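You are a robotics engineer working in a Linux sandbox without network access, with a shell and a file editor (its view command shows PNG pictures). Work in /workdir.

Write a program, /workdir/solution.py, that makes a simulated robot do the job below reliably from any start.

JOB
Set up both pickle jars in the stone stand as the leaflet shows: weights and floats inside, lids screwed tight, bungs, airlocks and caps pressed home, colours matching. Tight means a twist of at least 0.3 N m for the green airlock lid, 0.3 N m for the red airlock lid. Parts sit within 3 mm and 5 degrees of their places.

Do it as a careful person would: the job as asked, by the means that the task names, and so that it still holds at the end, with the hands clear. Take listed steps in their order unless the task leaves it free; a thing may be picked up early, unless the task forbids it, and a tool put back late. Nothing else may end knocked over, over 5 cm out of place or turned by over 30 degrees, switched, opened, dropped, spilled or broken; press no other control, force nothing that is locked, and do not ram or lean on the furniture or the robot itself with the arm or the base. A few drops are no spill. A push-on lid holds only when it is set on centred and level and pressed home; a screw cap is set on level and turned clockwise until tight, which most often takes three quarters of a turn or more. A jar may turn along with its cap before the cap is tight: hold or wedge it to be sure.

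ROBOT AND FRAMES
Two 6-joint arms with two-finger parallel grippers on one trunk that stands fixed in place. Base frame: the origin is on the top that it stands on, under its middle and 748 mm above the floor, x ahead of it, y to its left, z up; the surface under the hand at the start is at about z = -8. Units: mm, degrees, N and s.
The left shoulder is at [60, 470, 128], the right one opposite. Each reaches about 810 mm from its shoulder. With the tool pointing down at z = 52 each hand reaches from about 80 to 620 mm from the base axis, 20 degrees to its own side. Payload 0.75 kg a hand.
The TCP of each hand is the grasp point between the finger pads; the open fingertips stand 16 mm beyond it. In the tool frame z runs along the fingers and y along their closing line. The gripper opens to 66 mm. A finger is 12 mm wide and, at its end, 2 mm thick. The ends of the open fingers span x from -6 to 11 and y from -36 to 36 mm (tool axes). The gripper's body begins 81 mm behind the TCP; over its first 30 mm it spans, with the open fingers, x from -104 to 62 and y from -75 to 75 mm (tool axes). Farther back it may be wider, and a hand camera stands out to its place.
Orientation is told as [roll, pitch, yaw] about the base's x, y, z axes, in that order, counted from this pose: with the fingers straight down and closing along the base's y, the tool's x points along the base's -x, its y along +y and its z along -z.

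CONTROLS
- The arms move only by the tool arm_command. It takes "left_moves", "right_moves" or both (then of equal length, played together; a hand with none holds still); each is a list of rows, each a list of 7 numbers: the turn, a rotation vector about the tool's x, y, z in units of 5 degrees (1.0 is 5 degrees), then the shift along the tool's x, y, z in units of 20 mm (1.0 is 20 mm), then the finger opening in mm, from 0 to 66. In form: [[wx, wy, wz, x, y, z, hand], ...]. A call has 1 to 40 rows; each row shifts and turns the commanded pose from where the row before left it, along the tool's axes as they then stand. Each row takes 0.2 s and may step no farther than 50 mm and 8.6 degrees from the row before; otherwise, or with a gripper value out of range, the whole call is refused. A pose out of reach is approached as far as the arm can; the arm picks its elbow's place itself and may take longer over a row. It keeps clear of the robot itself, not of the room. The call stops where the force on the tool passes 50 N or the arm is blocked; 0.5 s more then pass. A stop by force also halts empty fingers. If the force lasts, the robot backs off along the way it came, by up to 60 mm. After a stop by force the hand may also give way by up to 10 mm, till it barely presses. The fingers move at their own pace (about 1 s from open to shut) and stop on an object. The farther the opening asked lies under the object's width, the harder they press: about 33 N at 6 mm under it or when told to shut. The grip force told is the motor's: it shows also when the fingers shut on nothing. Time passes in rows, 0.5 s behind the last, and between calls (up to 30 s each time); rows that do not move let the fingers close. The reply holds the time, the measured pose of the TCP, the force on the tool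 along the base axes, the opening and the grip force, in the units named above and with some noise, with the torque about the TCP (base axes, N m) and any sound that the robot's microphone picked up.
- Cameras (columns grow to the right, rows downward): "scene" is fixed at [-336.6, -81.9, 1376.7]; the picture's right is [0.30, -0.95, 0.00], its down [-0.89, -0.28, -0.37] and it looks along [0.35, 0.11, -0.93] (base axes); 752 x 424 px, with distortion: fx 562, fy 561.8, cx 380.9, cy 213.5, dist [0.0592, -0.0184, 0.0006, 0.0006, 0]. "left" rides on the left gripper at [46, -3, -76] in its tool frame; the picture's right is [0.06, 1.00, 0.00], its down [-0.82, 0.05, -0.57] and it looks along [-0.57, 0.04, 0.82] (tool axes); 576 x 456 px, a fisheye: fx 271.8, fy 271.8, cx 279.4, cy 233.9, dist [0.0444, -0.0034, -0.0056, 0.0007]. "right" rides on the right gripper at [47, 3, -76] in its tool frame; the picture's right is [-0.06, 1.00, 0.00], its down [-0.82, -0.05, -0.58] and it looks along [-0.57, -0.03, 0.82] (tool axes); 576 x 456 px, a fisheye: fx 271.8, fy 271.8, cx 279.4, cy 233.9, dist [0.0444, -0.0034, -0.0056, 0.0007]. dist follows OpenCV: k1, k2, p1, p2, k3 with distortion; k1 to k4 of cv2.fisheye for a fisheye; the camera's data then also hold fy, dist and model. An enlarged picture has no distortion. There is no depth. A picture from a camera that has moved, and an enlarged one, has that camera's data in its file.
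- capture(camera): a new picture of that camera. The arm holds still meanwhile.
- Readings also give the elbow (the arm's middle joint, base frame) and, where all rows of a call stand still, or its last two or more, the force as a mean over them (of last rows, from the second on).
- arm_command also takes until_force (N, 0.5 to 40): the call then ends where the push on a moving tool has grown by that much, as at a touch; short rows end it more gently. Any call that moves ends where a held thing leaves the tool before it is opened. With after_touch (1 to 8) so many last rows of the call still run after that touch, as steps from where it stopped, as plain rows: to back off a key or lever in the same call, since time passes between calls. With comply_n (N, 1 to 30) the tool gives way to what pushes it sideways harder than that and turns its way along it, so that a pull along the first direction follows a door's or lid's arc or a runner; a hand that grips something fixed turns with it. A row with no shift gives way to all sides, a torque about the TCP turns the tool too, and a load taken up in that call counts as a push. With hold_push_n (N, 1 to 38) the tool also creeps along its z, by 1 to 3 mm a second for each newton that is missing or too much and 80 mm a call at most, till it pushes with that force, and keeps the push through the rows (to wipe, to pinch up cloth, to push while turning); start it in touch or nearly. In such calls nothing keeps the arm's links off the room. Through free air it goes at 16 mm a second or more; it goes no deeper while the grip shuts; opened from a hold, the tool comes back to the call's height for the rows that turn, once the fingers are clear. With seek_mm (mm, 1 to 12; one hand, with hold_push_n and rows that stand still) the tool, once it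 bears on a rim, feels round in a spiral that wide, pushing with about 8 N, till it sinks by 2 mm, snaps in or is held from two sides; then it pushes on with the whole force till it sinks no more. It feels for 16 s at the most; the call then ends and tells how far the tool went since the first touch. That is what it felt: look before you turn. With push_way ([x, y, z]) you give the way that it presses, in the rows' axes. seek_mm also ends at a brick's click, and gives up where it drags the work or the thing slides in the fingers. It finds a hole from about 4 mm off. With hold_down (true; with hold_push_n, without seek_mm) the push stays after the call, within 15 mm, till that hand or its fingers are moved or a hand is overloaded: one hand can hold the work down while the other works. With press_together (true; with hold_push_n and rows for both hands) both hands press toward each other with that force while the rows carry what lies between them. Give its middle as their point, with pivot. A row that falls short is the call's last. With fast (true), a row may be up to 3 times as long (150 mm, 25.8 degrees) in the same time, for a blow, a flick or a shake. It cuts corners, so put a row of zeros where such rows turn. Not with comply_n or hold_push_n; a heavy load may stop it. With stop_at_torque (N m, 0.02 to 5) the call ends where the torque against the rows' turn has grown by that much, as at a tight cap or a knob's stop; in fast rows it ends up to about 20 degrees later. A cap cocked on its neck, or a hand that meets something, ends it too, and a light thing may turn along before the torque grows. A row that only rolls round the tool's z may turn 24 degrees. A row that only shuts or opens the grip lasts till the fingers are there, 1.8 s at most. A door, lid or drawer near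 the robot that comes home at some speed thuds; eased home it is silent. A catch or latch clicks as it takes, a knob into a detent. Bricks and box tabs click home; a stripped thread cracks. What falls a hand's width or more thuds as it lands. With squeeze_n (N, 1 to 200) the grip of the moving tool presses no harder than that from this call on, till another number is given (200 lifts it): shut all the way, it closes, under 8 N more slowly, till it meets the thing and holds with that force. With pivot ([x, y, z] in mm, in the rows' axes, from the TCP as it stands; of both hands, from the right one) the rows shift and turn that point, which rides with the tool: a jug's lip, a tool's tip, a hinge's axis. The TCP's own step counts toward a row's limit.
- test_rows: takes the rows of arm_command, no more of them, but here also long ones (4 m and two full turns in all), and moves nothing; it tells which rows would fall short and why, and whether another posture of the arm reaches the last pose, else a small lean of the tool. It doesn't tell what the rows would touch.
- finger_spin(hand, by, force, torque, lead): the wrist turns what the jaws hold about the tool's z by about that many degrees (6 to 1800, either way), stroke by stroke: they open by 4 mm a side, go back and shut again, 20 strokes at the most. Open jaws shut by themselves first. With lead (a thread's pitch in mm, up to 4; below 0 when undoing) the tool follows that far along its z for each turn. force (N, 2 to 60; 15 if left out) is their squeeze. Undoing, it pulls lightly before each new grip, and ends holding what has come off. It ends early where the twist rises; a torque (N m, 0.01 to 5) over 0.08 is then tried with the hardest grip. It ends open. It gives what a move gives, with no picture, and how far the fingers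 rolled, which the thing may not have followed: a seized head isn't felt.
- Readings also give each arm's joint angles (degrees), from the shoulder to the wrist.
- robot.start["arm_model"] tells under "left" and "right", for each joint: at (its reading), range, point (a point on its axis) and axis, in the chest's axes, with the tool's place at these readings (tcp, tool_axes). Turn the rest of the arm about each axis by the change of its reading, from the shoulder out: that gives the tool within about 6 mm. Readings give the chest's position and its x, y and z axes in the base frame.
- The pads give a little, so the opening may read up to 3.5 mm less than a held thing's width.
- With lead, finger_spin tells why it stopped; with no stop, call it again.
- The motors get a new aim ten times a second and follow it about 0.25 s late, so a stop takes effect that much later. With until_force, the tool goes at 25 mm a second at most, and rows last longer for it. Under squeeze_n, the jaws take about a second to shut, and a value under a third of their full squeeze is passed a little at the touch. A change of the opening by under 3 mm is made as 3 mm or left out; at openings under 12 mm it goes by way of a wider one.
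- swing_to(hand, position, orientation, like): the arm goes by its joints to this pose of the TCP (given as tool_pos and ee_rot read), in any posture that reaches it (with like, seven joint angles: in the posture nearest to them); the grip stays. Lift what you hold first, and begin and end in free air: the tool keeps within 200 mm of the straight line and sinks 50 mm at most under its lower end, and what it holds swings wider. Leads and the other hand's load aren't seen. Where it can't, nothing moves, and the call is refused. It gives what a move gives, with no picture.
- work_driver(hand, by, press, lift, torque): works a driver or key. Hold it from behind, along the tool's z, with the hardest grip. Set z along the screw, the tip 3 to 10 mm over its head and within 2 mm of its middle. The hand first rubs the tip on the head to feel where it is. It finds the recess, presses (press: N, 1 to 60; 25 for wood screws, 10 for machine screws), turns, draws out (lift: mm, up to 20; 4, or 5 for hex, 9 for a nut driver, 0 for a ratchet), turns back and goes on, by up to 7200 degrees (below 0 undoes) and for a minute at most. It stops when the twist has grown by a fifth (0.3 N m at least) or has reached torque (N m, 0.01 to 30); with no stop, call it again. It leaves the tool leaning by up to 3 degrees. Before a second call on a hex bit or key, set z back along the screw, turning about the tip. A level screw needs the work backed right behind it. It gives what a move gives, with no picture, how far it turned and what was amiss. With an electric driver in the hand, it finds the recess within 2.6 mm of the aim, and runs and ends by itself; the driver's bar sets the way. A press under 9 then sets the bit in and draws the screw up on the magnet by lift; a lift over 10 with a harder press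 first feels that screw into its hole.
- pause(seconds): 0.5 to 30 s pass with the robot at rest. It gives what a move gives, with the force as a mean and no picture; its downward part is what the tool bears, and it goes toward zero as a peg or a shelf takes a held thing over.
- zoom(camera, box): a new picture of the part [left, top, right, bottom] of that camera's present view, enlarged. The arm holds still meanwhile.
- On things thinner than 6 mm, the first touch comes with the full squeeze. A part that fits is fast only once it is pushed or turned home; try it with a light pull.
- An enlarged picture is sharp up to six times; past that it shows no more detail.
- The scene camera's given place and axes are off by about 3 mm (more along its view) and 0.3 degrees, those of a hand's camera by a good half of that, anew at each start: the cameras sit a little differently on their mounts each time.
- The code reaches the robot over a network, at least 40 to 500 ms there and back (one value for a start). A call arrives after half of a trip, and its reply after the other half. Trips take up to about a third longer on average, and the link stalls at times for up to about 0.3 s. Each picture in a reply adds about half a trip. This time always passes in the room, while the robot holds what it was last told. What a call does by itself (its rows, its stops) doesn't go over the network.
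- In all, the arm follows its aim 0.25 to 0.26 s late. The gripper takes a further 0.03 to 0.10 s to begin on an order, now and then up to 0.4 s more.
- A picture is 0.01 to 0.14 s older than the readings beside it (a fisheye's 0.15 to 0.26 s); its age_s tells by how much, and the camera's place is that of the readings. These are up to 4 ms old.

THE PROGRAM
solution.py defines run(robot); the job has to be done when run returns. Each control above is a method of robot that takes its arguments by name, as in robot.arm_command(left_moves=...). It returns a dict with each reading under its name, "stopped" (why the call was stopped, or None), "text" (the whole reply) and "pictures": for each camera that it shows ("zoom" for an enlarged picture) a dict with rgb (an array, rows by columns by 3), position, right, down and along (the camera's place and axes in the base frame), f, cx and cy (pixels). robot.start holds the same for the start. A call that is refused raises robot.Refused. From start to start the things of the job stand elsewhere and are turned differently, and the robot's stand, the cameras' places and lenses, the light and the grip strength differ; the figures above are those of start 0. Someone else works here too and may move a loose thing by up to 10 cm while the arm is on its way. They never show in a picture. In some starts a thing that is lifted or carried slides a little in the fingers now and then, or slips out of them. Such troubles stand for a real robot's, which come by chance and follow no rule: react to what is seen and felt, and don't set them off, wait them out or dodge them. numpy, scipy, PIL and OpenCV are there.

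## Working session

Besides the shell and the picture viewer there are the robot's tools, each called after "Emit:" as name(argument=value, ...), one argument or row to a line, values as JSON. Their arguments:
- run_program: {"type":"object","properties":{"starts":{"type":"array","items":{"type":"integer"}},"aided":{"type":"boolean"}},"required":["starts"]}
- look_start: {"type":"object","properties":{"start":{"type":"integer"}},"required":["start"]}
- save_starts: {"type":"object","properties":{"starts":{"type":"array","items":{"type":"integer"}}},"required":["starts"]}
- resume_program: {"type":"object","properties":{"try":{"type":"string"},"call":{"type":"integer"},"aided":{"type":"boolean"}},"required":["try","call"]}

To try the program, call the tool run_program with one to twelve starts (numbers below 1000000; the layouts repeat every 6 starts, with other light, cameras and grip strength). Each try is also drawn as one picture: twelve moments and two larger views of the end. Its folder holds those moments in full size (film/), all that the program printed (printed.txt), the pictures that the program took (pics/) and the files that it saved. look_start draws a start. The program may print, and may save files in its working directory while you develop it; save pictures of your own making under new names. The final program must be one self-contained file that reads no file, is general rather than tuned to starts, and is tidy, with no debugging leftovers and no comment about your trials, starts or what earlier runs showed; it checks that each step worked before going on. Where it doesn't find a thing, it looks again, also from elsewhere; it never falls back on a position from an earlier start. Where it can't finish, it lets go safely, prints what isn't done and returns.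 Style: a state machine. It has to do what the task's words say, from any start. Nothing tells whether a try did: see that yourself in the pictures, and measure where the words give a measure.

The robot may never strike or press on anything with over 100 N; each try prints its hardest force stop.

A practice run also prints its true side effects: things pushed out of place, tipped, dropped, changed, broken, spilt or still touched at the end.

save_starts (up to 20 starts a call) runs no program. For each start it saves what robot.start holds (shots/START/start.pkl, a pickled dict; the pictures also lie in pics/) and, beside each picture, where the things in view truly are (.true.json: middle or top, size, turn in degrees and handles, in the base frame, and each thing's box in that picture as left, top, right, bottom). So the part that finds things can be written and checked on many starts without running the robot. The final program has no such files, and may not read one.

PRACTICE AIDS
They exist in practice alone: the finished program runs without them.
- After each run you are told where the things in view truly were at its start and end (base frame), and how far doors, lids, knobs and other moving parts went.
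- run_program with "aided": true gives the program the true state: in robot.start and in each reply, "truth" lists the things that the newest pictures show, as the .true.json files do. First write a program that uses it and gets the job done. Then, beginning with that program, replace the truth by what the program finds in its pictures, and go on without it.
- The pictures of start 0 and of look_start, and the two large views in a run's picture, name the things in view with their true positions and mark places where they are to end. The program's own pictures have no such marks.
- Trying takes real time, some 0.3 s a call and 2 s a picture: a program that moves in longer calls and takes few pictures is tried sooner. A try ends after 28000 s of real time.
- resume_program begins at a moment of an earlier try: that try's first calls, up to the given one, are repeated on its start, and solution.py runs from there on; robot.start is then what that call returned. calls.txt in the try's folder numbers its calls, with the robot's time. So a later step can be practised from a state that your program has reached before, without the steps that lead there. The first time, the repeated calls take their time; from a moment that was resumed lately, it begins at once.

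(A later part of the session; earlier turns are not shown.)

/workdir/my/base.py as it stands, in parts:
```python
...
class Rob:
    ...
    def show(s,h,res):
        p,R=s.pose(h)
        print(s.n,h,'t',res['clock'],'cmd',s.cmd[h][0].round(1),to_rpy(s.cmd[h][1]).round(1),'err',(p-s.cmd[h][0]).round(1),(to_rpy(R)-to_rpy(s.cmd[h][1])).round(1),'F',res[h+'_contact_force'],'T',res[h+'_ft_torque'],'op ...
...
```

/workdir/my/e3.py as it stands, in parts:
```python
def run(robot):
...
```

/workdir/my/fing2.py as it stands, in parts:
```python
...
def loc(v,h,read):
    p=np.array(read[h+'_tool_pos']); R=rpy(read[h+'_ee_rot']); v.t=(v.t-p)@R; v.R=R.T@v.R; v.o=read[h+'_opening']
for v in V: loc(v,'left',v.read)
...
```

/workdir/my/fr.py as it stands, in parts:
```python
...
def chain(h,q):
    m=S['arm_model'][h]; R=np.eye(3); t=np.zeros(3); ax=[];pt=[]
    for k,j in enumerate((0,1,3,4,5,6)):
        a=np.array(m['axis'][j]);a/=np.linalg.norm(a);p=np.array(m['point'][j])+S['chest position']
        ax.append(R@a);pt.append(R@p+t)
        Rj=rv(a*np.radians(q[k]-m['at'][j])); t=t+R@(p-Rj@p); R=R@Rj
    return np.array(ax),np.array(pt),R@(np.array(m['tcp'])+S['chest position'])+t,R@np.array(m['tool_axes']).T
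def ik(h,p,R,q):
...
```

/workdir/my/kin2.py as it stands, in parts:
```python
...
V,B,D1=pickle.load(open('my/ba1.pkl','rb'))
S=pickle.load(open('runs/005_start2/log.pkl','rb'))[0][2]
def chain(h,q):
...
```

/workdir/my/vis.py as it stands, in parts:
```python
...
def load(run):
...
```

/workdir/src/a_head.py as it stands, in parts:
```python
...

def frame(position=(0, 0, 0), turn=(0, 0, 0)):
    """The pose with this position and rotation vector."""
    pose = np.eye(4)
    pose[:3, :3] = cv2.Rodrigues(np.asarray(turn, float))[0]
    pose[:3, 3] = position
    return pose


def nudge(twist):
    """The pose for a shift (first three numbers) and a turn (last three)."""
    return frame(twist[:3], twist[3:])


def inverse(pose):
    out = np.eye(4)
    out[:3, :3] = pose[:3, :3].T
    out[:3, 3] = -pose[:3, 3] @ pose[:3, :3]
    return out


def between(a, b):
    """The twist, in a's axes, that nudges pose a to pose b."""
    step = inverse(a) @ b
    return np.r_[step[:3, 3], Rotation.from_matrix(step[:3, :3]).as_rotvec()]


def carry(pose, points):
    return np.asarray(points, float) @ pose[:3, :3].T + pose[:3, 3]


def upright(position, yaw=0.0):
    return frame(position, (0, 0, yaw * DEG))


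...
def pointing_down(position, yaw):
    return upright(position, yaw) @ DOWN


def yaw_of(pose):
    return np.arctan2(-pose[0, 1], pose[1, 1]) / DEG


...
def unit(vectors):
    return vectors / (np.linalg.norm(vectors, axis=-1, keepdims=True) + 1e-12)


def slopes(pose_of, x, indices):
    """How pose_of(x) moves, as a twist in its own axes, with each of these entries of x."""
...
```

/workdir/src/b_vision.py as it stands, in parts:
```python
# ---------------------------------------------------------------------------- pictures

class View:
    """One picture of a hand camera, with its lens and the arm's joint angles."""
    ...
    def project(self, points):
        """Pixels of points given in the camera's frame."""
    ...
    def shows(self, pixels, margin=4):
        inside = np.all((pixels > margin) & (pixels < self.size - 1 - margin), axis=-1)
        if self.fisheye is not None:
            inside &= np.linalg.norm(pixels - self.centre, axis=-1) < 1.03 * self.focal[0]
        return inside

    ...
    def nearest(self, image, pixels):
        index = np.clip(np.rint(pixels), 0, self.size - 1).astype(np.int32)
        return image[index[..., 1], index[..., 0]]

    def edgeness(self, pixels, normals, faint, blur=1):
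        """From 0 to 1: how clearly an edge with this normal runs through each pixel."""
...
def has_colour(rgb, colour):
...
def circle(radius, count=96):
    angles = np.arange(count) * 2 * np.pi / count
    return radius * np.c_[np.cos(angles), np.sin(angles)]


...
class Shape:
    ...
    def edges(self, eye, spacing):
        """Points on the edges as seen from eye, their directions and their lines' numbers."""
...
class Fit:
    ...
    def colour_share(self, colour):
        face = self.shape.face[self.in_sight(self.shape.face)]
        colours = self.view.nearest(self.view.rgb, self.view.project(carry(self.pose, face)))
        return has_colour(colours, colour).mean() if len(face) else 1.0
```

```bash
cd /workdir && cat > src/c_world.py <<'E'
# ---------------------------------------------------------------------------- estimation

def variances(shift, rise, tilt, turn):
    """Covariance of a twist: sideways and upward in mm, tilt and turn in degrees."""
    return np.diag(np.square([shift, shift, rise, tilt * DEG, tilt * DEG, turn * DEG]))


class Belief:
    """Mean and covariance of everything that is estimated."""

    def __init__(self):
        self.x, self.cov = np.zeros(0), np.zeros((0, 0))

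    def add(self, sigmas):
        indices = np.arange(len(sigmas)) + len(self.x)
        self.x = np.r_[self.x, np.zeros(len(sigmas))]
        self.cov = np.pad(self.cov, (0, len(sigmas)))
        self.cov[indices, indices] = np.square(sigmas)
        return indices

    def replace(self, indices, rows, noise):
        """The errors of these entries become rows @ (all errors) plus noise."""
        cross = rows @ self.cov
        cross[:, indices] = cross @ rows.T + noise
        self.cov[indices], self.cov[:, indices] = cross, cross.T

    def absorb(self, pose_of, rows, fit):
        gain = self.cov @ rows.T @ np.linalg.inv(fit.spread)
        target = fit.expected @ nudge(rows @ gain @ fit.twist)
        self.x = self.x + gain @ fit.twist
        self.x += gain @ between(pose_of(self.x), target)
        self.cov -= gain @ (fit.spread - fit.remaining) @ gain.T
        self.cov = (self.cov + self.cov.T) / 2


class Linkage:
    """One arm's chain of joints, with the errors that its readings don't show."""

    JOINTS = [0, 1, 3, 4, 5, 6]
    OFFSET, GAIN, SAG = slice(0, 6), slice(6, 12), slice(12, 14)
    LINKS, LOCAL, MOUNT = slice(14, 44), slice(44, 50), slice(50, 56)
    LOCAL_NOISE = variances(0.9, 0.9, 0.2, 0.15)

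    def __init__(self, start, side, belief):
        model, chest = start['arm_model'][side], np.array(start['chest position'])
        self.zero, self.limits, axes, points = (np.array(model[key], float)[self.JOINTS]
                                                for key in ('at', 'range', 'axis', 'point'))
        self.zero, self.limits = self.zero * DEG, self.limits * DEG
        self.axes, self.points = unit(axes), points + chest
        self.tool_at_zero = frame(model['tcp'] + chest,
                                  Rotation.from_matrix(np.transpose(model['tool_axes'])).as_rotvec())
        self.lens = inverse(read_pose(start, side)) @ camera_pose(start['pictures'][side])
        self.belief, self.last_look = belief, self.zero
        self.indices = belief.add(np.r_[
            [3 * DEG] * 6, [1 * DEG] * 6, [1 * DEG] * 2, [4] * 3, [1 * DEG] * 3,
            ([1] * 3 + [0.3 * DEG] * 3) * 4, np.diag(self.LOCAL_NOISE) ** 0.5,
            [1.8] * 3, [0.2 * DEG] * 3])

    def chain(self, joints, x=None):
        """The pose of each joint's link and of the tool: as read, or with the errors in x."""
        error = np.zeros(len(self.indices)) if x is None else x[self.indices]
        angles = (joints - self.zero) * (1 + error[self.GAIN]) + error[self.OFFSET]
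        angles[1:3] += error[self.SAG] * np.sin([joints[1], joints[1] + joints[2]])
        flaws = np.r_[error[self.LINKS], error[self.LOCAL]].reshape(6, 6)
        pose, links, previous = np.eye(4), [], np.zeros(3)
        for axis, point, angle, flaw in zip(self.axes, self.points, angles, flaws):
            pose = pose @ frame(point - previous + flaw[:3], flaw[3:]) @ frame(turn=axis * angle)
            links.append(pose)
            previous = point
        return links, pose @ frame(-previous) @ self.tool_at_zero

    def tool(self, joints, x=None):
        return self.chain(joints, x)[1]

    def mount(self, x):
        return self.lens @ nudge(x[self.indices[self.MOUNT]])

    def solve(self, goal, joints, x=None):
        """The joint angles near the given ones that put the tool at goal."""
        for _ in range(25):
            links, tool = self.chain(joints, x)
            miss = (between(tool, goal).reshape(2, 3) @ tool[:3, :3].T).ravel()
            axes = np.array([link[:3, :3] @ axis for link, axis in zip(links, self.axes)])
            levers = tool[:3, 3] - np.array([link[:3, 3] for link in links])
            step = np.linalg.solve(np.c_[np.cross(axes, levers), axes].T, miss)
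            joints = joints + step * min(1, 0.5 / (abs(step).max() + 1e-12))
            if abs(step).max() < 1e-3:
                break
        return joints

    def forget(self, travel):
        """The local error fades, and a new one grows, as the arm travels this many mm."""
        kept, local = np.exp(-0.5 * (travel / 110) ** 2), self.indices[self.LOCAL]
        self.belief.x[local] *= kept
        self.belief.replace(local, kept * np.eye(len(self.belief.x))[local],
                            (1 - kept ** 2) * self.LOCAL_NOISE)

    def look_from(self, joints):
        self.forget(np.linalg.norm((joints - self.last_look) * (400, 400, 400, 200, 200, 0)))
        self.last_look = joints


def read_pose(reply, side):
    turn = Rotation.from_euler('xyz', reply[side + '_ee_rot'], degrees=True)
    return frame(reply[side + '_tool_pos'], turn.as_rotvec()) @ DOWN


def camera_pose(picture):
    axes = np.transpose([picture[key] for key in ('right', 'down', 'along')])
    return frame(picture['position'], Rotation.from_matrix(axes).as_rotvec())


class Thing:
    """A part's estimated pose: in the room, or in the tool's frame while an arm holds it."""

    def __init__(self, belief, kind, colour=None):
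        self.belief, self.kind, self.colour, self.shape = belief, kind, colour, SHAPES[kind]
        self.indices = belief.add(np.ones(6))
        self.anchor = self.holder = None
        self.covered = False

    def __str__(self):
        return f'{self.colour} {self.kind}' if self.colour else self.kind

    @property
    def looks(self):
        """The colour that its face shows."""
        if self.kind == 'jar':
            return {'green': 'tomato', 'red': 'pepper'}[self.colour]
        return 'pale' if self.kind in ('stand', 'weight', 'float') else self.colour

    def at(self, x):
        return self.anchor @ nudge(x[self.indices])

    @property
    def pose(self):
        return self.at(self.belief.x)

    def define(self, pose_of, noise, holder=None):
        """From now on the thing is at pose_of(state), give or take noise."""
        x = self.belief.x
        anchor, rows = pose_of(x), slopes(pose_of, x, range(len(x)))
        self.belief.replace(self.indices, rows, noise)
        self.anchor, self.holder = anchor, holder
        x[self.indices] = 0

    def loosen(self, noise):
        self.belief.cov[np.ix_(self.indices, self.indices)] += noise


class World:
    """All that the robot knows of the room, and how pictures add to it."""

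    def __init__(self):
        self.belief, self.things = Belief(), []
        self.table_index = self.belief.add([8])[0]

    def table(self, x):
        return x[self.table_index] - 8

    def new(self, kind, colour=None):
        self.things.append(Thing(self.belief, kind, colour))
        return self.things[-1]

    def camera(self, view, x):
        return view.arm.linkage.tool(view.joints, x) @ view.arm.linkage.mount(x)

    def in_camera(self, view, thing, x):
        if thing.holder is view.arm:
            return inverse(view.arm.linkage.mount(x)) @ thing.at(x)
        return inverse(self.camera(view, x)) @ thing.at(x)

    def in_view(self, view):
        return [t for t in self.things if t.anchor is not None and t.holder in (None, view.arm)]

    def finger(self, view, side, x):
        return inverse(view.arm.linkage.mount(x)) @ frame((0, side * view.arm.opening / 2, 0))

    def screens(self, view, thing):
        x = self.belief.x
        return ([(FINGERS[side], self.finger(view, side, x)) for side in FINGERS]
                + [(POST, inverse(self.camera(view, x)))]
                + [(other.shape, self.in_camera(view, other, x))
                   for other in self.in_view(view) if other is not thing])

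    def match(self, view, thing, slack=0.0):
        """Fits the thing where it is expected, or up to about slack (a covariance) from there."""
        pose_of = functools.partial(self.in_camera, view, thing)
        rows = slopes(pose_of, self.belief.x, np.r_[view.arm.linkage.indices, thing.indices])
        spread = rows @ self.belief.cov @ rows.T + slack
        fit = Fit(view, thing.shape, pose_of(self.belief.x), spread, self.screens(view, thing))
        return pose_of, rows, fit.run()

    def believable(self, thing, fit):
        return (fit.support > SUPPORT[thing.kind] and fit.surprise < 5.5
                and fit.colour_share(thing.looks) > 0.45)

    def observe(self, view, thing, slack=None):
        """True if the thing is there, False if it isn't, None if the picture can't tell."""
        pose_of, rows, fit = self.match(view, thing)
        if fit is not None and slack is not None and not self.believable(thing, fit):
            pose_of, rows, fit = self.match(view, thing, slack)
            if fit is not None and self.believable(thing, fit):
                thing.loosen(slack)
        if fit is None:
            return None
        if not self.believable(thing, fit):
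            return False if fit.share > 0.45 else None
        self.belief.absorb(pose_of, rows, fit)
        return True

    def candidates(self, view, thing, middle, reach, level):
        """Places and yaws within reach of middle where the picture resembles the thing."""
        shape, back = thing.shape, inverse(self.camera(view, self.belief.x))
        ticks = np.arange(-reach, reach, 4.0 if thing.kind in ('stand', 'jar') else 2.0)
        grid = np.stack(np.meshgrid(ticks + middle[0], ticks + middle[1], level), -1).reshape(-1, 3)
        grid = grid[view.shows(view.project(carry(back, grid + (0, 0, shape.height))), 8)]
        coloured = has_colour(view.rgb, thing.looks)
        points, ways, numbers = shape.edges(np.array([0, 0, 300.0]), shape.radius / 4)
        top = points[:, 2] > shape.height - 6
        found = []
        for yaw in range(0, 180, 5) if thing.kind == 'stand' else [0]:
            def pixels(places, local):
                return view.project(carry(back, places[:, None] + carry(upright((0, 0, 0), yaw), local)))
            share = view.nearest(coloured, pixels(grid, shape.face)).mean(1)
            places, score = grid[share > 0.6], share[share > 0.6]
            if thing.kind != 'jar':
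                here = pixels(places, points[top])
                normals = unit(pixels(places, (points + ways)[top]) - here)[..., ::-1] * (1, -1)
                score = view.edgeness(here, normals, shape.faint, 1 + (thing.kind == 'stand')).mean(1)
            found.append(np.c_[places, np.full(len(places), yaw), score])
        found, chosen = np.vstack(found), []
        while len(found) and len(chosen) < 5:
            best = found[found[:, 4].argmax()]
            near = np.linalg.norm(found[:, :2] - best[:2], axis=1) < min(shape.radius, 25)
            if thing.kind == 'jar':
                best = found[near & (found[:, 4] > best[4] - 0.01)].mean(0)
            chosen.append(best[:4])
            found = found[~near]
        return chosen

    def put_on_ray(self, view, thing, place, rest, doubt):
        """Stands the thing, rest above the table, where the picture shows this place."""
        height = thing.shape.height * (0.6 if thing.kind == 'jar' else 1)
        camera = self.camera(view, self.belief.x)
        sighted = inverse(camera) @ upright(place[:3] + (0, 0, height), place[3])

        def standing(x):
            camera = self.camera(view, x)
            eye, point = camera[:3, 3], (camera @ sighted)[:3, 3]
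            level = self.table(x) + rest + height + x[thing.indices[2]]
            hit = eye + (point - eye) * (level - eye[2]) / (point[2] - eye[2])
            return upright(hit - (0, 0, height), yaw_of(camera @ sighted))

        self.belief.x[thing.indices] = 0
        self.belief.replace(thing.indices, np.zeros((6, len(self.belief.x))), np.eye(6) * doubt ** 2)
        shift, turn = {'jar': (4, 16), 'stand': (3, 3)}.get(thing.kind, (1.5, 1))
        thing.define(standing, variances(shift, 0.1, 1.5 if thing.kind == 'airlock' else 0.2, turn))

    def find(self, view, thing, middle, reach, rest, doubt=0.3):
        """Searches the picture for the thing, standing rest (give or take doubt) over the table."""
        others = [t.pose[:2, 3] for t in self.in_view(view) if t is not thing and t.holder is None]
        rated = []
        for place in self.candidates(view, thing, middle, reach, self.table(self.belief.x) + rest):
            if all(np.linalg.norm(place[:2] - other) > 22 for other in others):
                self.put_on_ray(view, thing, place, rest, doubt)
                fit = self.match(view, thing)[2]
                if fit is not None and fit.share > 0.6 and self.believable(thing, fit):
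                    rated.append((fit.support, len(rated), place))
        if rated:
            self.put_on_ray(view, thing, max(rated)[2], rest, doubt)
        if not (rated and self.observe(view, thing)):
            thing.anchor = None
        return thing.anchor is not None


SUPPORT = {'stand': 0.5, 'jar': 0.4, 'weight': 0.5, 'lid': 0.5, 'bung': 0.5, 'airlock': 0.4,
           'float': 0.45, 'cap': 0.5}


E
cat > my/dv.py <<'E'
# offline helpers
import sys,pickle,glob,json,time
sys.path.insert(0,'/workdir/my')
exec(''.join(open(f).read() for f in sorted(glob.glob('/workdir/src/[a-c]_*.py'))))
np.set_printoptions(suppress=True,linewidth=200,precision=2)
class FakeArm:
    def __init__(s,start,side,w): s.linkage=Linkage(start,side,w.belief); s.opening=66; s.side=side
def oldrun(run):
    log=pickle.load(open(run+'/log.pkl','rb'))
    files=sorted(glob.glob(run+'/pics/*.png'),key=lambda f:int(f.split('/')[-1].split('_')[0]))
    files=[f for f in files if not f.split('/')[-1].startswith('000')]
    out=[]; last=log[0][2]; k=0
    for n,kw,r in log[1:]:
        if 'left_tool_pos' in r: last=r
        for c,p in r['pictures'].items():
            out.append((files[k],kw['camera'],p,last)); k+=1
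    return log[0][2],out
def mkview(item,arms):
    f,h,p,last=item; p=dict(p,rgb=cv2.imread(f)[:,:,::-1].copy()); a=arms[h]; L=a.linkage; a.opening=last[h+'_opening']
    q=L.solve(camera_pose(p)@inverse(L.lens),np.array(last[h+'_joint angles'])[L.JOINTS]*DEG)
    v=View(p,a,q); v.raw=p['rgb']; v.file=f; L.look_from(q); return v
def overlay(w,v,sc=1,things=None,hid=False):
    im=cv2.resize(np.clip(v.rgb[:,:,::-1],0,255).astype(np.uint8),None,fx=sc,fy=sc,interpolation=cv2.INTER_CUBIC)
    for t in things or w.in_view(v):
        f=Fit(v,t.shape,w.in_camera(v,t,w.belief.x),np.eye(6),w.screens(v,t))
        for u in v.project(carry(f.pose,f.points)): cv2.circle(im,tuple(((u+.5)*sc-.5).round().astype(int)),1,(255,0,255),-1)
    return im
def sheet(ims,cols,out='/workdir/my/m.png',size=None):
    if size: ims=[cv2.resize(i,None,fx=size/max(i.shape[:2]),fy=size/max(i.shape[:2]),interpolation=cv2.INTER_AREA) for i in ims]
    H=max(i.shape[0] for i in ims);W=max(i.shape[1] for i in ims); rows=(len(ims)+cols-1)//cols
    M=np.zeros((rows*H,cols*W,3),np.uint8)
    for k,im in enumerate(ims): M[k//cols*H:k//cols*H+im.shape[0],k%cols*W:k%cols*W+im.shape[1]]=im
    cv2.imwrite(out,M)
E
cat > my/t.py <<'E'
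from dv import *
start,items=oldrun('runs/005_start2')
w=World(); arms={h:FakeArm(start,h,w) for h in('left','right')}
stand=w.new('stand'); K={h:[w.new(k,c) for k in('lid','cap','bung','weight','float','airlock','jar')] for h,c in(('left','green'),('right','red'))}
import sys
for it in items[int(sys.argv[1]):int(sys.argv[2])]:
    t0=time.time(); v=mkview(it,arms); h=it[1]; s=1 if h=='left' else -1; out=[]
    for t in K[h]+[stand]:
        if t.anchor is None:
            if t is stand and K[h][0].anchor is None: continue
            r=w.find(v,t,(150,0) if t is stand else (150,s*250),170,0 if t is stand else BOARD+{'bung':1,'airlock':2}.get(t.kind,0))
            out.append(f'{t.kind[:3]}:F{int(r)}')
        else:
            f=w.match(v,t)[2]
            r=w.observe(v,t)
            if f: out.append(f'{t.kind[:3]}:{f.support:.2f}/{f.surprise:.1f}'+('' if r else '!'+f'c{f.colour_share(t.looks):.1f}'))
    print(it[0][-13:-4],' '.join(out),'%.1fs'%(time.time()-t0))
for t in w.things:
    if t.anchor is not None: print(t,t.pose[:3,3],yaw_of(t.pose).round(1),np.sqrt(np.diag(w.belief.cov))[t.indices[:3]])
print([(t['name'],t['centre'][:2]) for t in start['truth']][:0])
sheet([overlay(w,v)],1)
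E
python3 my/t.py 0 24
```

```text
/005_left lid:F1 cap:F1 bun:F0 wei:F0 flo:F1 air:F0 jar:F1 sta:F1 2.5s
/007_left lid:0.84/1.7 cap:0.75/0.8 bun:F1 wei:F0 flo:0.53/0.5 air:F0 jar:0.61/1.0 sta:1.00/0.8 0.9s
/009_left lid:0.82/0.8 cap:0.81/0.9 bun:0.90/0.7 wei:F0 flo:0.58/0.6 air:F0 sta:0.97/1.3 0.6s
/012_left lid:0.88/1.0 cap:0.81/0.9 bun:0.91/0.2 wei:F0 flo:0.73/0.7 air:F0 sta:0.99/0.6 0.6s
/014_left lid:0.87/0.3 cap:0.82/0.6 bun:0.81/0.2 wei:F1 flo:0.62/0.6 air:F0 jar:0.60/3.1!c0.4 sta:0.99/0.9 0.6s
/016_left lid:0.87/0.4 cap:0.80/0.5 bun:0.94/0.5 wei:0.92/0.2 flo:0.45/0.2 air:F0 jar:0.59/2.8 sta:0.98/0.3 0.4s
/019_left lid:0.89/0.8 bun:0.81/0.4 air:F0 jar:0.55/1.5 sta:1.00/0.8 0.3s
/021_left lid:0.97/0.2 cap:0.76/0.9 bun:0.87/0.6 flo:0.47/0.6 air:F1 jar:0.65/1.9 sta:1.00/0.7 0.4s
/023_left sta:1.00/0.8 0.2s
/026_left sta:1.00/0.3 0.2s
/028_left sta:1.00/1.0 0.2s
/029_zoom sta:0.99/2.2 0.3s
/031_left sta:1.00/1.2 0.2s
/032_zoom sta:0.95/3.3 0.3s
/034_left lid:0.96/0.6 bun:0.93/0.3 jar:0.53/1.6 sta:1.00/1.0 0.3s
/037_left lid:0.95/0.4 bun:0.86/0.6 flo:0.56/0.2 jar:0.46/2.4 sta:0.99/0.7 0.3s
/039_left lid:0.92/0.5 bun:0.92/0.4 wei:0.82/0.5 flo:0.59/0.3 air:0.01/0.1!c0.0 jar:0.65/1.7 sta:0.97/0.8 0.3s
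/041_left lid:0.95/0.8 bun:0.89/0.0 wei:0.88/0.3 flo:0.45/0.3!c1.0 air:0.07/0.4!c0.0 jar:0.82/1.5 sta:0.99/0.5 0.3s
/044_left lid:0.90/0.5 cap:0.81/0.2 bun:0.87/0.2 wei:0.73/0.4 flo:0.55/0.6 air:0.06/0.4!c0.2 jar:0.36/0.3!c0.9 sta:0.98/0.8 0.3s
/046_left lid:0.87/0.6 cap:0.78/0.3 flo:0.65/0.5 air:0.06/0.3!c0.0 jar:0.38/0.6!c0.8 sta:1.00/0.2 0.3s
/048_left lid:0.86/0.6 cap:0.75/0.3 wei:0.95/0.3 air:0.11/1.2!c0.0 jar:0.32/1.3!c0.6 sta:0.99/0.7 0.3s
/051_left cap:0.83/0.5 wei:0.89/0.5 air:0.10/0.4!c0.0 jar:0.51/1.7 sta:1.00/1.3 0.3s
/053_left lid:0.88/0.6 cap:0.84/0.5 wei:0.94/0.3 air:0.14/0.3!c0.0 jar:0.44/1.4 sta:0.99/0.5 0.3s
/054_zoom  0.2s
stand [141.14   3.61  -8.22] 108.2 [4.25 6.44 4.08]
green lid [129.   204.15   1.38] 2.8 [4.95 4.25 4.06]
green cap [ 57.04 331.28   1.93] 2.8 [4.37 4.21 4.06]
green bung [ 48.1  204.72   2.88] 1.8 [4.96 4.22 4.06]
green weight [237.41 307.77   1.81] -0.1 [4.45 4.57 4.07]
green float [ 37.47 268.94   2.24] 2.9 [4.62 4.23 4.06]
green airlock [ 71.02 297.33   3.9 ] 0.1 [4.62 4.37 4.07]
green jar [225.01 197.02   2.22] -3.4 [5.02 4.52 4.06]
[]
```

```bash
cd /workdir && cat > my/t.py <<'E'
from dv import *
start,items=oldrun('runs/005_start2')
ims=[]
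for it in items:
    if it[0][-12:-4] in('054_zoom','057_zoom','150_zoom','153_zoom','074_zoom','077_zoom','067_zoom','087_zoom') or it[0][-12:-9] in('153','157','160','064','090'):
        ims.append(cv2.putText(cv2.imread(it[0]),it[0][-12:-9],(5,25),0,1,(255,0,255),2))
sheet(ims,4,size=400)
E
python3 my/t.py
```

```text
(no output)
```

View /workdir/my/m.png

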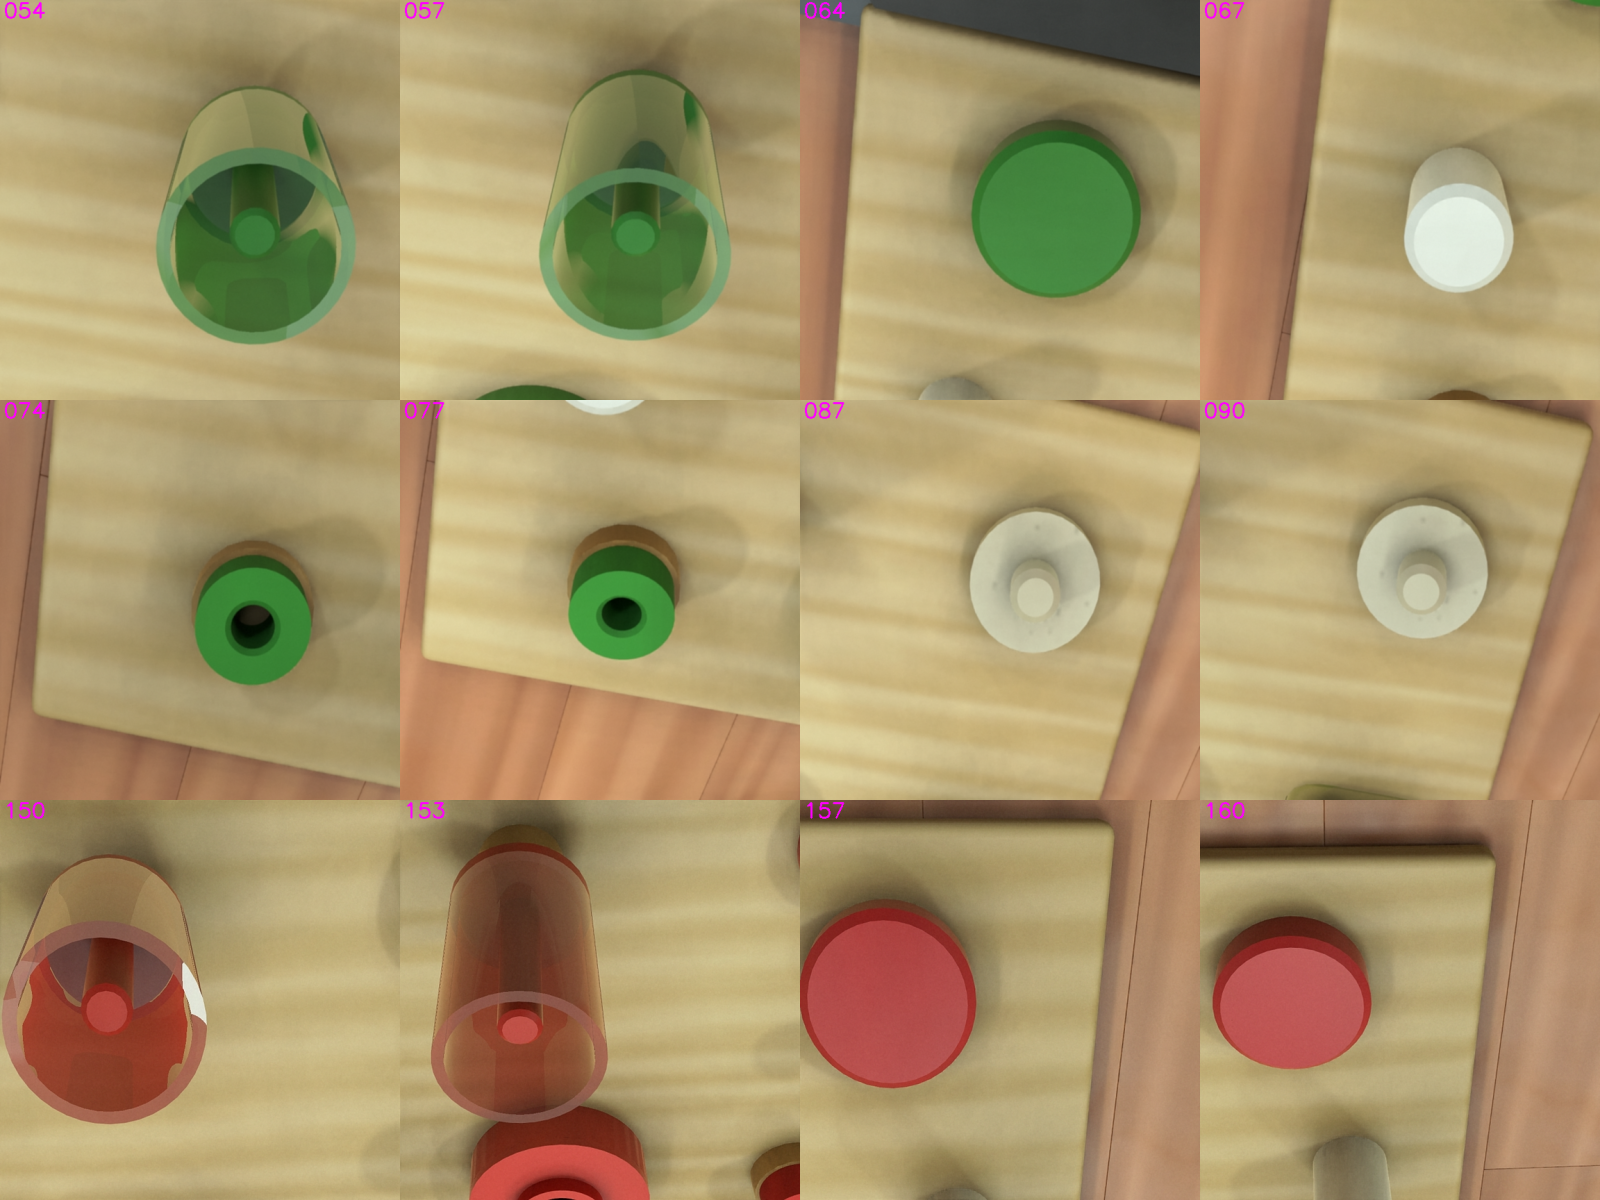

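```bash
cd /workdir
cat > src/d_arm.py <<'E'
# ---------------------------------------------------------------------------- moving

class Arm:
    """Moves one hand to true poses, and takes pictures with its camera."""

    PLAY = np.array([0.25, 0.7, 0.5, 0.17, 0.25, 0.28]) * DEG

    def __init__(self, robot, side, world):
        self.robot, self.side, self.world = robot, side, world
        self.outward = 1 if side == 'left' else -1
        self.linkage = Linkage(robot.start, side, world.belief)
        self.read(robot.start)
        self.wide_view = View(robot.start['pictures'][side], self, self.joints)
        self.aim, self.play, self.grip = self.joints, np.zeros(6), self.opening

    def read(self, reply):
        rough = np.array(reply[self.side + '_joint angles'])[Linkage.JOINTS] * DEG
        self.joints = self.linkage.solve(read_pose(reply, self.side), rough)
        self.opening = reply[self.side + '_opening']
        self.force = np.array(reply.get(self.side + '_mean force', reply[self.side + '_contact_force']))
        self.torque = np.array(reply[self.side + '_ft_torque'])

    @property
    def pose(self):
        return self.linkage.tool(self.joints, self.world.belief.x)

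    def path(self, goal, speed):
        """Joint angles, row by row, along the straight way to goal; it eases in and out."""
        start, x = self.pose, self.world.belief.x
        way = between(start, goal)
        length = max(np.linalg.norm(way[:3]), np.linalg.norm(way[3:]) / DEG * 6)
        count = int(np.ceil(1.2 * length / (speed * 0.2) + 0.5))
        joints = [self.joints]
        for t in np.arange(1, count + 1) / count:
            eased = t - 0.2 * np.sin(2 * np.pi * t) / (2 * np.pi)
            joints.append(self.linkage.solve(start @ nudge(way * eased), joints[-1], x))
        return np.array(joints)

    def follow(self, path, rest=2, **options):
        """Sends the joints along a path, leading each by the play that friction gives it."""
        aims, plays = [self.aim], [self.play]
        for step in np.diff(path, axis=0):
            eager = np.clip(abs(path[-1] - path[0]) / (0.04 * DEG) - 0.5, 0, 1)
            plays.append(plays[-1] + eager * (np.sign(step) * self.PLAY - plays[-1]))
            aims.append(aims[-1] + step + plays[-1] - plays[-2])
        poses = [self.linkage.tool(aim) for aim in aims]
        steps = [between(a, b) for a, b in zip(poses, poses[1:])] + [np.zeros(6)] * rest
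        rows = [[*step[3:] / DEG / 5, *step[:3] / 20, self.grip] for step in steps]
        lead = self.aim - self.joints
        for first in range(0, len(rows), 40):
            moves = np.array(rows[first:first + 40]).tolist()
            reply = self.robot.arm_command(**{self.side + '_moves': moves}, **options)
            if reply['stopped']:
                break
        self.read(reply)
        self.aim = self.joints + plays[-1] if reply['stopped'] else aims[-1]
        self.play = np.clip(self.play + self.aim - self.joints - lead, -self.PLAY, self.PLAY)
        return reply['stopped']

    def go(self, goal, speed=170, **options):
        return self.follow(self.path(goal, speed), **options)

    def miss(self, goal):
        """How far the hand is from goal, in mm; a degree counts as one."""
        way = between(self.pose, goal)
        return max(np.linalg.norm(way[:3]), np.linalg.norm(way[3:]) / DEG)

    def settle(self, goal, within=0.5, speed=60):
        for _ in range(6):
            if self.miss(goal) < within:
                break
            self.go(goal, speed)

    def picture(self, points=None):
        """The camera's whole view, or its part that shows these points of the room, enlarged."""
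        if points is None:
            picture = self.robot.capture(camera=self.side)['pictures'][self.side]
        else:
            camera = self.pose @ self.linkage.mount(self.world.belief.x)
            pixels = np.clip(self.wide_view.project(carry(inverse(camera), points)), 0, self.wide_view.size)
            half = np.clip(np.ptp(pixels, axis=0).max() / 2 + 8, 48, 170)
            middle = np.clip((pixels.min(0) + pixels.max(0)) / 2, half, self.wide_view.size - half)
            box = np.r_[middle - half, middle + half].astype(int).tolist()
            picture = self.robot.zoom(camera=self.side, box=box)['pictures']['zoom']
        joints = self.linkage.solve(camera_pose(picture) @ inverse(self.linkage.lens), self.joints)
        self.linkage.look_from(joints)
        return View(picture, self, joints)


E
cat > my/devhead.py <<'E'

# ======== DEV ========
import pickle, time as _time, traceback
np.set_printoptions(suppress=True,linewidth=200,precision=2)
class Rec:
    def __init__(s,robot): s._r=robot; s.start=robot.start; s.Refused=robot.Refused; s.log=[('start',{},robot.start)]; s.n=0; s.last=robot.start; s.truth={}; s._t(robot.start)
    def _t(s,r):
        for t in r.get('truth') or []:
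            if 'size' in t: s.truth[(t['name'],t['centre'][1]>0 if t['name'] in('pickle weight','airlock float') else None)]=t
    def __getattr__(s,name):
        if name.startswith('__'): raise AttributeError(name)
        def f(**kw):
            r=getattr(s._r,name)(**kw); s.n+=1; s._t(r)
            if 'clock' in r: s.last=r
            c=dict(r); c['pictures']={k:{a:b for a,b in p.items() if a!='rgb'} for k,p in r.get('pictures',{}).items()}
            s.log.append((name,kw,c)); return r
        return f
    def save(s): pickle.dump(s.log,open('log.pkl','wb'))
_F=None
def note(*a):
    global _F
    if _F is None: _F=open('notes.txt','w')
    print(*a,file=_F,flush=True)
def run(robot):
    r=Rec(robot)
    try: main(r)
    except Exception: print(traceback.format_exc()[-1500:])
    finally: r.save()
E
cat > my/e4.py <<'E'
def around(p,r,h=0): return np.array([p+np.array([a,b,c]) for a in(-r,r) for b in(-r,r) for c in(0,h)])
def main(robot):
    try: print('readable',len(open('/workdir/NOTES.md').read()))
    except Exception as e: print(e)
    w=World(); arms=[Arm(robot,h,w) for h in('left','right')]
    def go(a,g,fine=False):
        st=a.go(g); e=[a.miss(g)]
        while fine and e[-1]>.3 and len(e)<6:
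            j0=a.joints; want=a.linkage.solve(g,j0,w.belief.x)-j0; p0=a.play; aim0=a.aim
            a.go(g,60); e.append(a.miss(g)); note('   want',want/DEG,'got',(a.joints-j0)/DEG,'daim',(a.aim-aim0)/DEG,'play0',p0/DEG)
        note(robot.n,a.side,np.array(e),st)
    for a in arms:
        p=a.pose; go(a,pointing_down((250,a.outward*400,280),0))
    for a in arms:
        s=a.outward; col='green' if s>0 else 'red'
        for x,y,z,yaw in((150,300,270,-90),(60,250,230,-65),(240,260,230,-115)):
            go(a,pointing_down((x,s*y,z),s*yaw)); a.picture(); a.picture(around(np.array([145,s*245,0]),130,60))
        go(a,pointing_down((170,s*90,230),-s*90)); a.picture(); a.picture(around(np.array([170,0,0]),110,30))
        for n,z in ((('green tomato jar' if s>0 else 'red pepper jar',None),200),((col+' airlock',None),170),((col+' airlock cap',None),130),(('airlock float',s>0),130)):
            if n not in robot.truth: continue
            P=np.array(robot.truth[n]['centre'],float); P[2]=5
            go(a,pointing_down((P[0],P[1],z),-s*90),True); a.picture(); a.picture(around(P,55 if 'jar' in n[0] else 45,132 if 'jar' in n[0] else 60))
        a.picture(carry(a.pose,[(10,-45,17),(10,45,17),(-20,-45,-30),(-20,45,-30)]))
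        go(a,pointing_down((200,s*330,260),-s*90))
E
cat > my/build.sh <<'E'
#!/bin/bash
# build.sh            -> final ;  build.sh devfile... -> dev build
cd /workdir
if [ $# = 0 ]; then cat src/[a-z]_*.py > solution.py; else cat src/[a-z]_*.py my/devhead.py "$@" > solution.py; fi
python3 -m py_compile solution.py && rm -rf __pycache__
E
chmod +x my/build.sh; my/build.sh my/e4.py
```

```text
(no output)
```

Emit:
run_program(
  starts=[0],
  aided=true,
)

```text
start 0: the program ran to its end; ended at 118 s after 89 calls; force stops 0; side effects: none; picture: runs/007_start0/film.png
truly, at the start (base frame, mm): jar stand middle [149.0, 8.0, 9.0], turned -71.0 degrees; green tomato jar middle [254.0, 225.0, 68.0], turned -84.0 degrees; pickle weight middle [248.0, 335.0, 15.0], turned -84.0 degrees; airlock float middle [59.0, 264.0, 19.0], turned -84.0 degrees; red pepper jar middle [267.0, -188.0, 68.0], turned -94.0 degrees; pickle weight middle [264.0, -298.0, 15.0], turned -94.0 degrees; airlock float middle [74.0, -232.0, 19.0], turned -94.0 degrees; green airlock lid middle [159.0, 216.0, 13.0], turned -84.0 degrees; green bung middle [80.0, 203.0, 13.0], turned -84.0 degrees; green airlock middle [158.0, 331.0, 41.0], turned -84.0 degrees; green airlock cap middle [68.0, 329.0, 8.0], turned -84.0 degrees; red airlock lid middle [173.0, -181.0, 13.0], turned -94.0 degrees; red bung middle [93.0, -170.0, 13.0], turned -94.0 degrees; red airlock middle [174.0, -296.0, 41.0], turned -94.0 degrees; red airlock cap middle [84.0, -296.0, 8.0], turned -94.0 degrees; pickling leaflet middle [452.0, 32.0, 125.0], turned -86.0 degrees
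truly, at the end (base frame, mm): jar stand middle [149.0, 8.0, 9.0], turned -71.0 degrees; green tomato jar middle [254.0, 225.0, 68.0], turned -84.0 degrees; pickle weight middle [248.0, 335.0, 15.0], turned -84.0 degrees; airlock float middle [59.0, 264.0, 19.0], turned -84.0 degrees; red pepper jar middle [267.0, -188.0, 68.0], turned -94.0 degrees; pickle weight middle [264.0, -298.0, 15.0], turned -94.0 degrees; airlock float middle [74.0, -232.0, 19.0], turned -94.0 degrees; green airlock lid middle [159.0, 216.0, 13.0], turned -84.0 degrees; green bung middle [80.0, 203.0, 13.0], turned -84.0 degrees; green airlock middle [158.0, 331.0, 41.0], turned -84.0 degrees; green airlock cap middle [68.0, 329.0, 8.0], turned -84.0 degrees; red airlock lid middle [173.0, -181.0, 13.0], turned -94.0 degrees; red bung middle [93.0, -170.0, 13.0], turned -94.0 degrees; red airlock middle [174.0, -296.0, 41.0], turned -94.0 degrees; red airlock cap middle [84.0, -296.0, 8.0], turned -94.0 degrees; tomato board middle [159.0, 271.0, 7.0], turned -84.0 degrees
readable 1939
```

```bash
cd /workdir && head -60 runs/007_start0/notes.txt
```

```text
1 left [2.32] None
2 right [3.77] None
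3 left [1.67] None
6 left [4.76] None
9 left [1.] None
12 left [4.01] None
   want [-0.02 -0.39 -0.28 -0.3  -0.07 -0.09] got [-0.03 -0.13 -0.49 -0.24 -0.21 -0.01] daim [-0.02 -0.39 -1.   -0.34 -0.07 -0.09] play0 [-0.25 -0.7   0.22 -0.13 -0.25 -0.28]
   want [ 0.01 -0.27  0.2  -0.06  0.14 -0.08] got [-0.21 -0.37  0.39  0.02  0.12 -0.31] daim [ 0.01 -0.27  1.   -0.06  0.5  -0.08] play0 [-0.24 -0.7  -0.3  -0.17 -0.11 -0.28]
   want [ 0.22  0.1  -0.18 -0.08  0.02  0.22] got [ 0.31  0.   -0.21 -0.02  0.07  0.31] daim [ 0.49  1.4  -1.   -0.08  0.02  0.56] play0 [-0.02 -0.6   0.32 -0.17  0.25 -0.06]
   want [-0.1   0.1   0.03 -0.06 -0.05 -0.09] got [-0.33 -0.02 -0.07 -0.02 -0.05 -0.32] daim [-0.5   0.1   0.19 -0.06 -0.4  -0.56] play0 [ 0.15  0.7  -0.47 -0.17  0.2   0.19]
   want [ 0.23  0.12  0.1  -0.05 -0.01  0.24] got [ 0.22  0.03  0.33 -0.33 -0.11  0.25] daim [ 0.5   0.12  0.81 -0.05 -0.01  0.56] play0 [-0.02  0.7  -0.21 -0.17 -0.16 -0.04]
20 left [3.9  1.71 1.28 1.03 1.64 1.45] None
   want [-0.49  0.38 -0.2   0.05  0.09 -0.5 ] got [-0.39  0.08 -0.45  0.06  0.29 -0.4 ] daim [-0.5   1.4  -1.    0.05  0.09 -0.56] play0 [-0.24 -0.32  0.3   0.17  0.25 -0.22]
   want [-0.1   0.3   0.25 -0.01 -0.19 -0.1 ] got [ 0.06  0.18  0.4  -0.09 -0.28  0.08] daim [-0.1   0.3   1.   -0.01 -0.5  -0.1 ] play0 [-0.25  0.7  -0.25  0.16  0.06 -0.28]
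   want [-0.17  0.12 -0.14  0.08  0.08 -0.18] got [-0.09  0.4  -0.32  0.05  0.2  -0.09] daim [-0.17  0.12 -1.    0.08  0.5  -0.18] play0 [-0.25  0.7   0.36  0.17 -0.17 -0.28]
   want [-0.08 -0.28  0.18  0.03 -0.12 -0.08] got [-0.49 -0.45  0.41  0.31 -0.23 -0.53] daim [-0.08 -1.4   1.    0.03 -0.5  -0.08] play0 [-0.25  0.42 -0.32  0.17  0.13 -0.28]
   want [ 0.41  0.17 -0.23 -0.28  0.11  0.44] got [ 0.53  0.24 -0.15 -0.48  0.07  0.49] daim [ 0.5   1.4  -1.   -0.34  0.5   0.56] play0 [ 0.16 -0.53  0.27 -0.11 -0.14  0.16]
28 left [1.51 2.23 0.6  0.55 1.01 0.7 ] None
   want [ 0.15  0.06 -0.28 -0.08 -0.08  0.27] got [ 0.86  0.67 -0.39 -0.61 -0.31  1.39] daim [ 0.15  1.4  -1.   -0.34 -0.08  0.27] play0 [ 0.25 -0.64  0.22  0.09 -0.25  0.28]
   want [-0.7  -0.61  0.1   0.52  0.23 -1.12] got [-0.65 -0.21  0.24  0.6   0.2  -1.18] daim [-0.7  -1.4   1.    0.52  0.5  -1.12] play0 [-0.25  0.09 -0.4   0.17 -0.02 -0.28]
   want [-0.05 -0.4  -0.14 -0.07  0.04  0.07] got [-0.53 -0.77 -0.02 -0.06  0.09 -0.12] daim [-0.05 -0.4  -1.   -0.34  0.04  0.56] play0 [-0.25 -0.7   0.36  0.1   0.25 -0.21]
   want [ 0.48  0.37 -0.12 -0.01 -0.05  0.19] got [ 0.28  0.32 -0.21 -0.   -0.11  0.38] daim [ 0.5   1.4  -0.12 -0.01 -0.39  0.19] play0 [ 0.23 -0.33 -0.5  -0.17  0.2   0.28]
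   want [ 0.2   0.05  0.09 -0.01  0.06 -0.19] got [ 0.51  0.07  0.3  -0.14  0.22 -0.46] daim [ 0.2   0.05  1.   -0.01  0.37 -0.56] play0 [ 0.25  0.7  -0.41 -0.17 -0.09  0.09]
36 left [2.06 1.64 1.82 1.39 0.98 1.9 ] None
   want [ 0.07 -0.12  0.13 -0.11 -0.11  0.1 ] got [ 0.26 -0.    0.08 -0.31  0.02  0.36] daim [ 0.07 -1.4   1.   -0.34 -0.11  0.1 ] play0 [ 0.25  0.58 -0.37  0.06 -0.25  0.28]
40 left [0.37 0.28] None
44 left [2.1] None
45 right [3.37] None
48 right [1.31] None
51 right [1.9] None
54 right [3.5] None
   want [ 0.25 -0.75  0.14 -0.08  0.06  0.46] got [-0.01 -0.7   0.04 -0.    0.16 -0.01] daim [ 0.5  -0.75  0.14 -0.34  0.47  0.56] play0 [ 0.   -0.7   0.5   0.09 -0.19  0.18]
   want [ 0.26 -0.05  0.1  -0.08 -0.11  0.47] got [ 0.46 -0.18  0.15  0.    0.03  1.06] daim [ 0.26 -0.05  0.1  -0.08 -0.47  0.47] play0 [ 0.25 -0.7   0.5  -0.17  0.11  0.28]
   want [-0.2   0.13 -0.05 -0.08 -0.13 -0.59] got [-0.31 -0.02  0.06 -0.01 -0.54 -0.41] daim [-0.5   1.4  -0.87 -0.08 -0.13 -0.59] play0 [ 0.05 -0.57  0.45 -0.17 -0.25 -0.28]
   want [ 0.11  0.14 -0.11 -0.07  0.41 -0.18] got [ 0.18  0.02 -0.06 -0.06  0.12 -0.22] daim [ 0.5   0.14 -0.13 -0.07  0.5  -0.18] play0 [-0.14  0.7  -0.49 -0.17  0.16 -0.28]
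   want [-0.07  0.12 -0.05 -0.02  0.29  0.03] got [ 0.03  0.02 -0.02 -0.24  0.33  0.06] daim [-0.5   0.12 -0.05 -0.02  0.29  0.2 ] play0 [ 0.18  0.7  -0.5  -0.17  0.25 -0.25]
62 right [4.42 1.32 1.78 0.94 0.94 0.65] None
   want [-0.01  0.37  0.05 -0.08 -0.11  0.11] got [ 0.36  0.31  0.25 -0.28 -0.14  0.51] daim [-0.01  1.4   0.05 -0.34 -0.5   0.11] play0 [ 0.24 -0.33  0.5   0.09  0.14  0.28]
   want [-0.37  0.05 -0.19  0.2   0.03 -0.41] got [-0.62  0.19 -0.04  0.31 -0.07 -0.68] daim [-0.49  0.05 -1.    0.34  0.09 -0.56] play0 [-0.13  0.7   0.31  0.03 -0.22 -0.13]
   want [ 0.25 -0.13 -0.16 -0.11  0.1   0.27] got [ 0.54 -0.27 -0.3  -0.28  0.26  0.68] daim [ 0.5  -1.4  -0.16 -0.34  0.41  0.56] play0 [ 0.    0.57 -0.5   0.06 -0.06 -0.01]
   want [-0.28  0.13  0.14  0.17 -0.16 -0.41] got [-0.52 -0.06  0.35  0.2  -0.41 -0.55] daim [-0.5   1.4   1.    0.34 -0.5  -0.56] play0 [-0.03 -0.57 -0.36  0.    0.09 -0.13]
   want [ 0.23  0.19 -0.21 -0.03  0.24  0.14] got [ 0.18  0.37 -0.28  0.03  0.41  0.18] daim [ 0.5   0.19 -1.   -0.08  0.5   0.56] play0 [-0.02  0.7   0.29  0.14 -0.01 -0.14]
70 right [1.69 1.32 1.42 1.28 0.88 0.33] None
   want [-0.54  0.4  -0.09  0.7  -0.03 -0.73] got [-0.05  0.55 -0.04  0.37 -0.16 -0.15] daim [-0.54  1.4  -1.    0.7  -0.03 -0.73] play0 [-0.25 -0.3   0.41  0.17 -0.25 -0.28]
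   want [-0.5  -0.15 -0.05  0.32  0.14 -0.58] got [-0.31 -0.26 -0.08  0.13  0.15 -0.35] daim [-0.5  -1.4  -0.05  0.32  0.5  -0.58] play0 [-0.25  0.55 -0.5   0.17 -0.11 -0.28]
   want [-0.18  0.11  0.03  0.19 -0.02 -0.24] got [-0.6   0.21 -0.05  0.47  0.2  -0.73] daim [-0.18  1.4   0.38  0.19 -0.02 -0.24] play0 [-0.25 -0.59 -0.47  0.17  0.23 -0.28]
   want [ 0.42 -0.1   0.08 -0.28 -0.22  0.5 ] got [ 0.1  -0.46  0.04  0.   -0.29  0.1 ] daim [ 0.5  -1.4   0.62 -0.34 -0.48  0.56] play0 [ 0.17  0.6  -0.04 -0.11  0.01  0.22]
   want [ 0.32  0.36  0.04 -0.28  0.07  0.4 ] got [ 0.4   0.54 -0.03 -0.42  0.24  0.62] daim [ 0.32  1.4   0.04 -0.28  0.5   0.4 ] play0 [ 0.25 -0.34  0.5  -0.17 -0.18  0.28]
78 right [1.17 0.86 0.52 0.51 1.36 0.41] None
   want [-0.34 -0.41 -0.02  0.13  0.04 -0.58] got [-0.17 -0.28 -0.19  0.23  0.08 -0.25] daim [-0.5  -1.4  -0.02  0.13  0.21 -0.58] play0 [-0.09  0.29 -0.5   0.17 -0.21 -0.28]
   want [-0.17 -0.13  0.17 -0.11 -0.05 -0.33] got [-0.39 -0.18  0.21 -0.11 -0.04 -0.35] daim [-0.17 -0.13  1.   -0.34 -0.15 -0.33] play0 [-0.25 -0.7  -0.33  0.06 -0.09 -0.28]
   want [ 0.22  0.05 -0.04  0.   -0.01  0.02] got [ 0.41  0.03 -0.06 -0.21  0.02 -0.02] daim [ 0.5   1.03 -0.55  0.   -0.01  0.03] play0 [-0.03 -0.65  0.46 -0.17 -0.2  -0.26]
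   want [-0.19  0.02  0.02  0.21 -0.03  0.04] got [-0.02  0.   -0.    0.    0.    0.18] daim [-0.5   0.06  0.02  0.34 -0.04  0.25] play0 [ 0.06  0.35 -0.03  0.04 -0.23 -0.22]
85 right [2.06 1.32 0.95 0.36 0.22] None
89 right [1.87] None
```

```bash
cd /workdir && cat > my/e5.py <<'E'
def main(robot):
    w=World(); arms=[Arm(robot,h,w) for h in('left','right')]
    for a in arms: a.go(pointing_down((250,a.outward*400,280),0))
    a=arms[0]
    def watch(n,ref):
        for i in range(n):
            r=robot.pause(seconds=.5); a.read(r); note('     t',r['clock'],(a.joints-ref)/DEG,a.force)
    def step(dq,n=4):
        j0=a.joints; new=a.aim+np.array(dq)*DEG; s=between(a.linkage.tool(a.aim),a.linkage.tool(new)); a.aim=new
        r=robot.arm_command(left_moves=[[*map(float,s[3:]/DEG/5),*map(float,s[:3]/20),66.]]); a.read(r)
        note('step',np.array(dq,float),'lead',(a.aim-a.joints)/DEG); note('     t',r['clock'],(a.joints-j0)/DEG,a.force); watch(n,j0)
    for g in (pointing_down((160,330,200),-90),pointing_down((160,70,230),-90)):
        a.go(g); note('moved',robot.last['clock'],(a.aim-a.joints)/DEG); watch(7,a.joints)
    for k in range(7): step([.2,.3,.25,0,0,0],2)
    for k in range(8): step([-.2,-.3,-.25,0,0,0],2)
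    for k in range(6): step([0,0,0,.15,.15,.15],1)
    for k in range(7): step([0,0,0,-.15,-.15,-.15],1)
    step([1,2,1.5,0,0,0],4); step([-1,-2,-1.5,0,0,0],4)
E
my/build.sh my/e5.py
```

```text
(no output)
```

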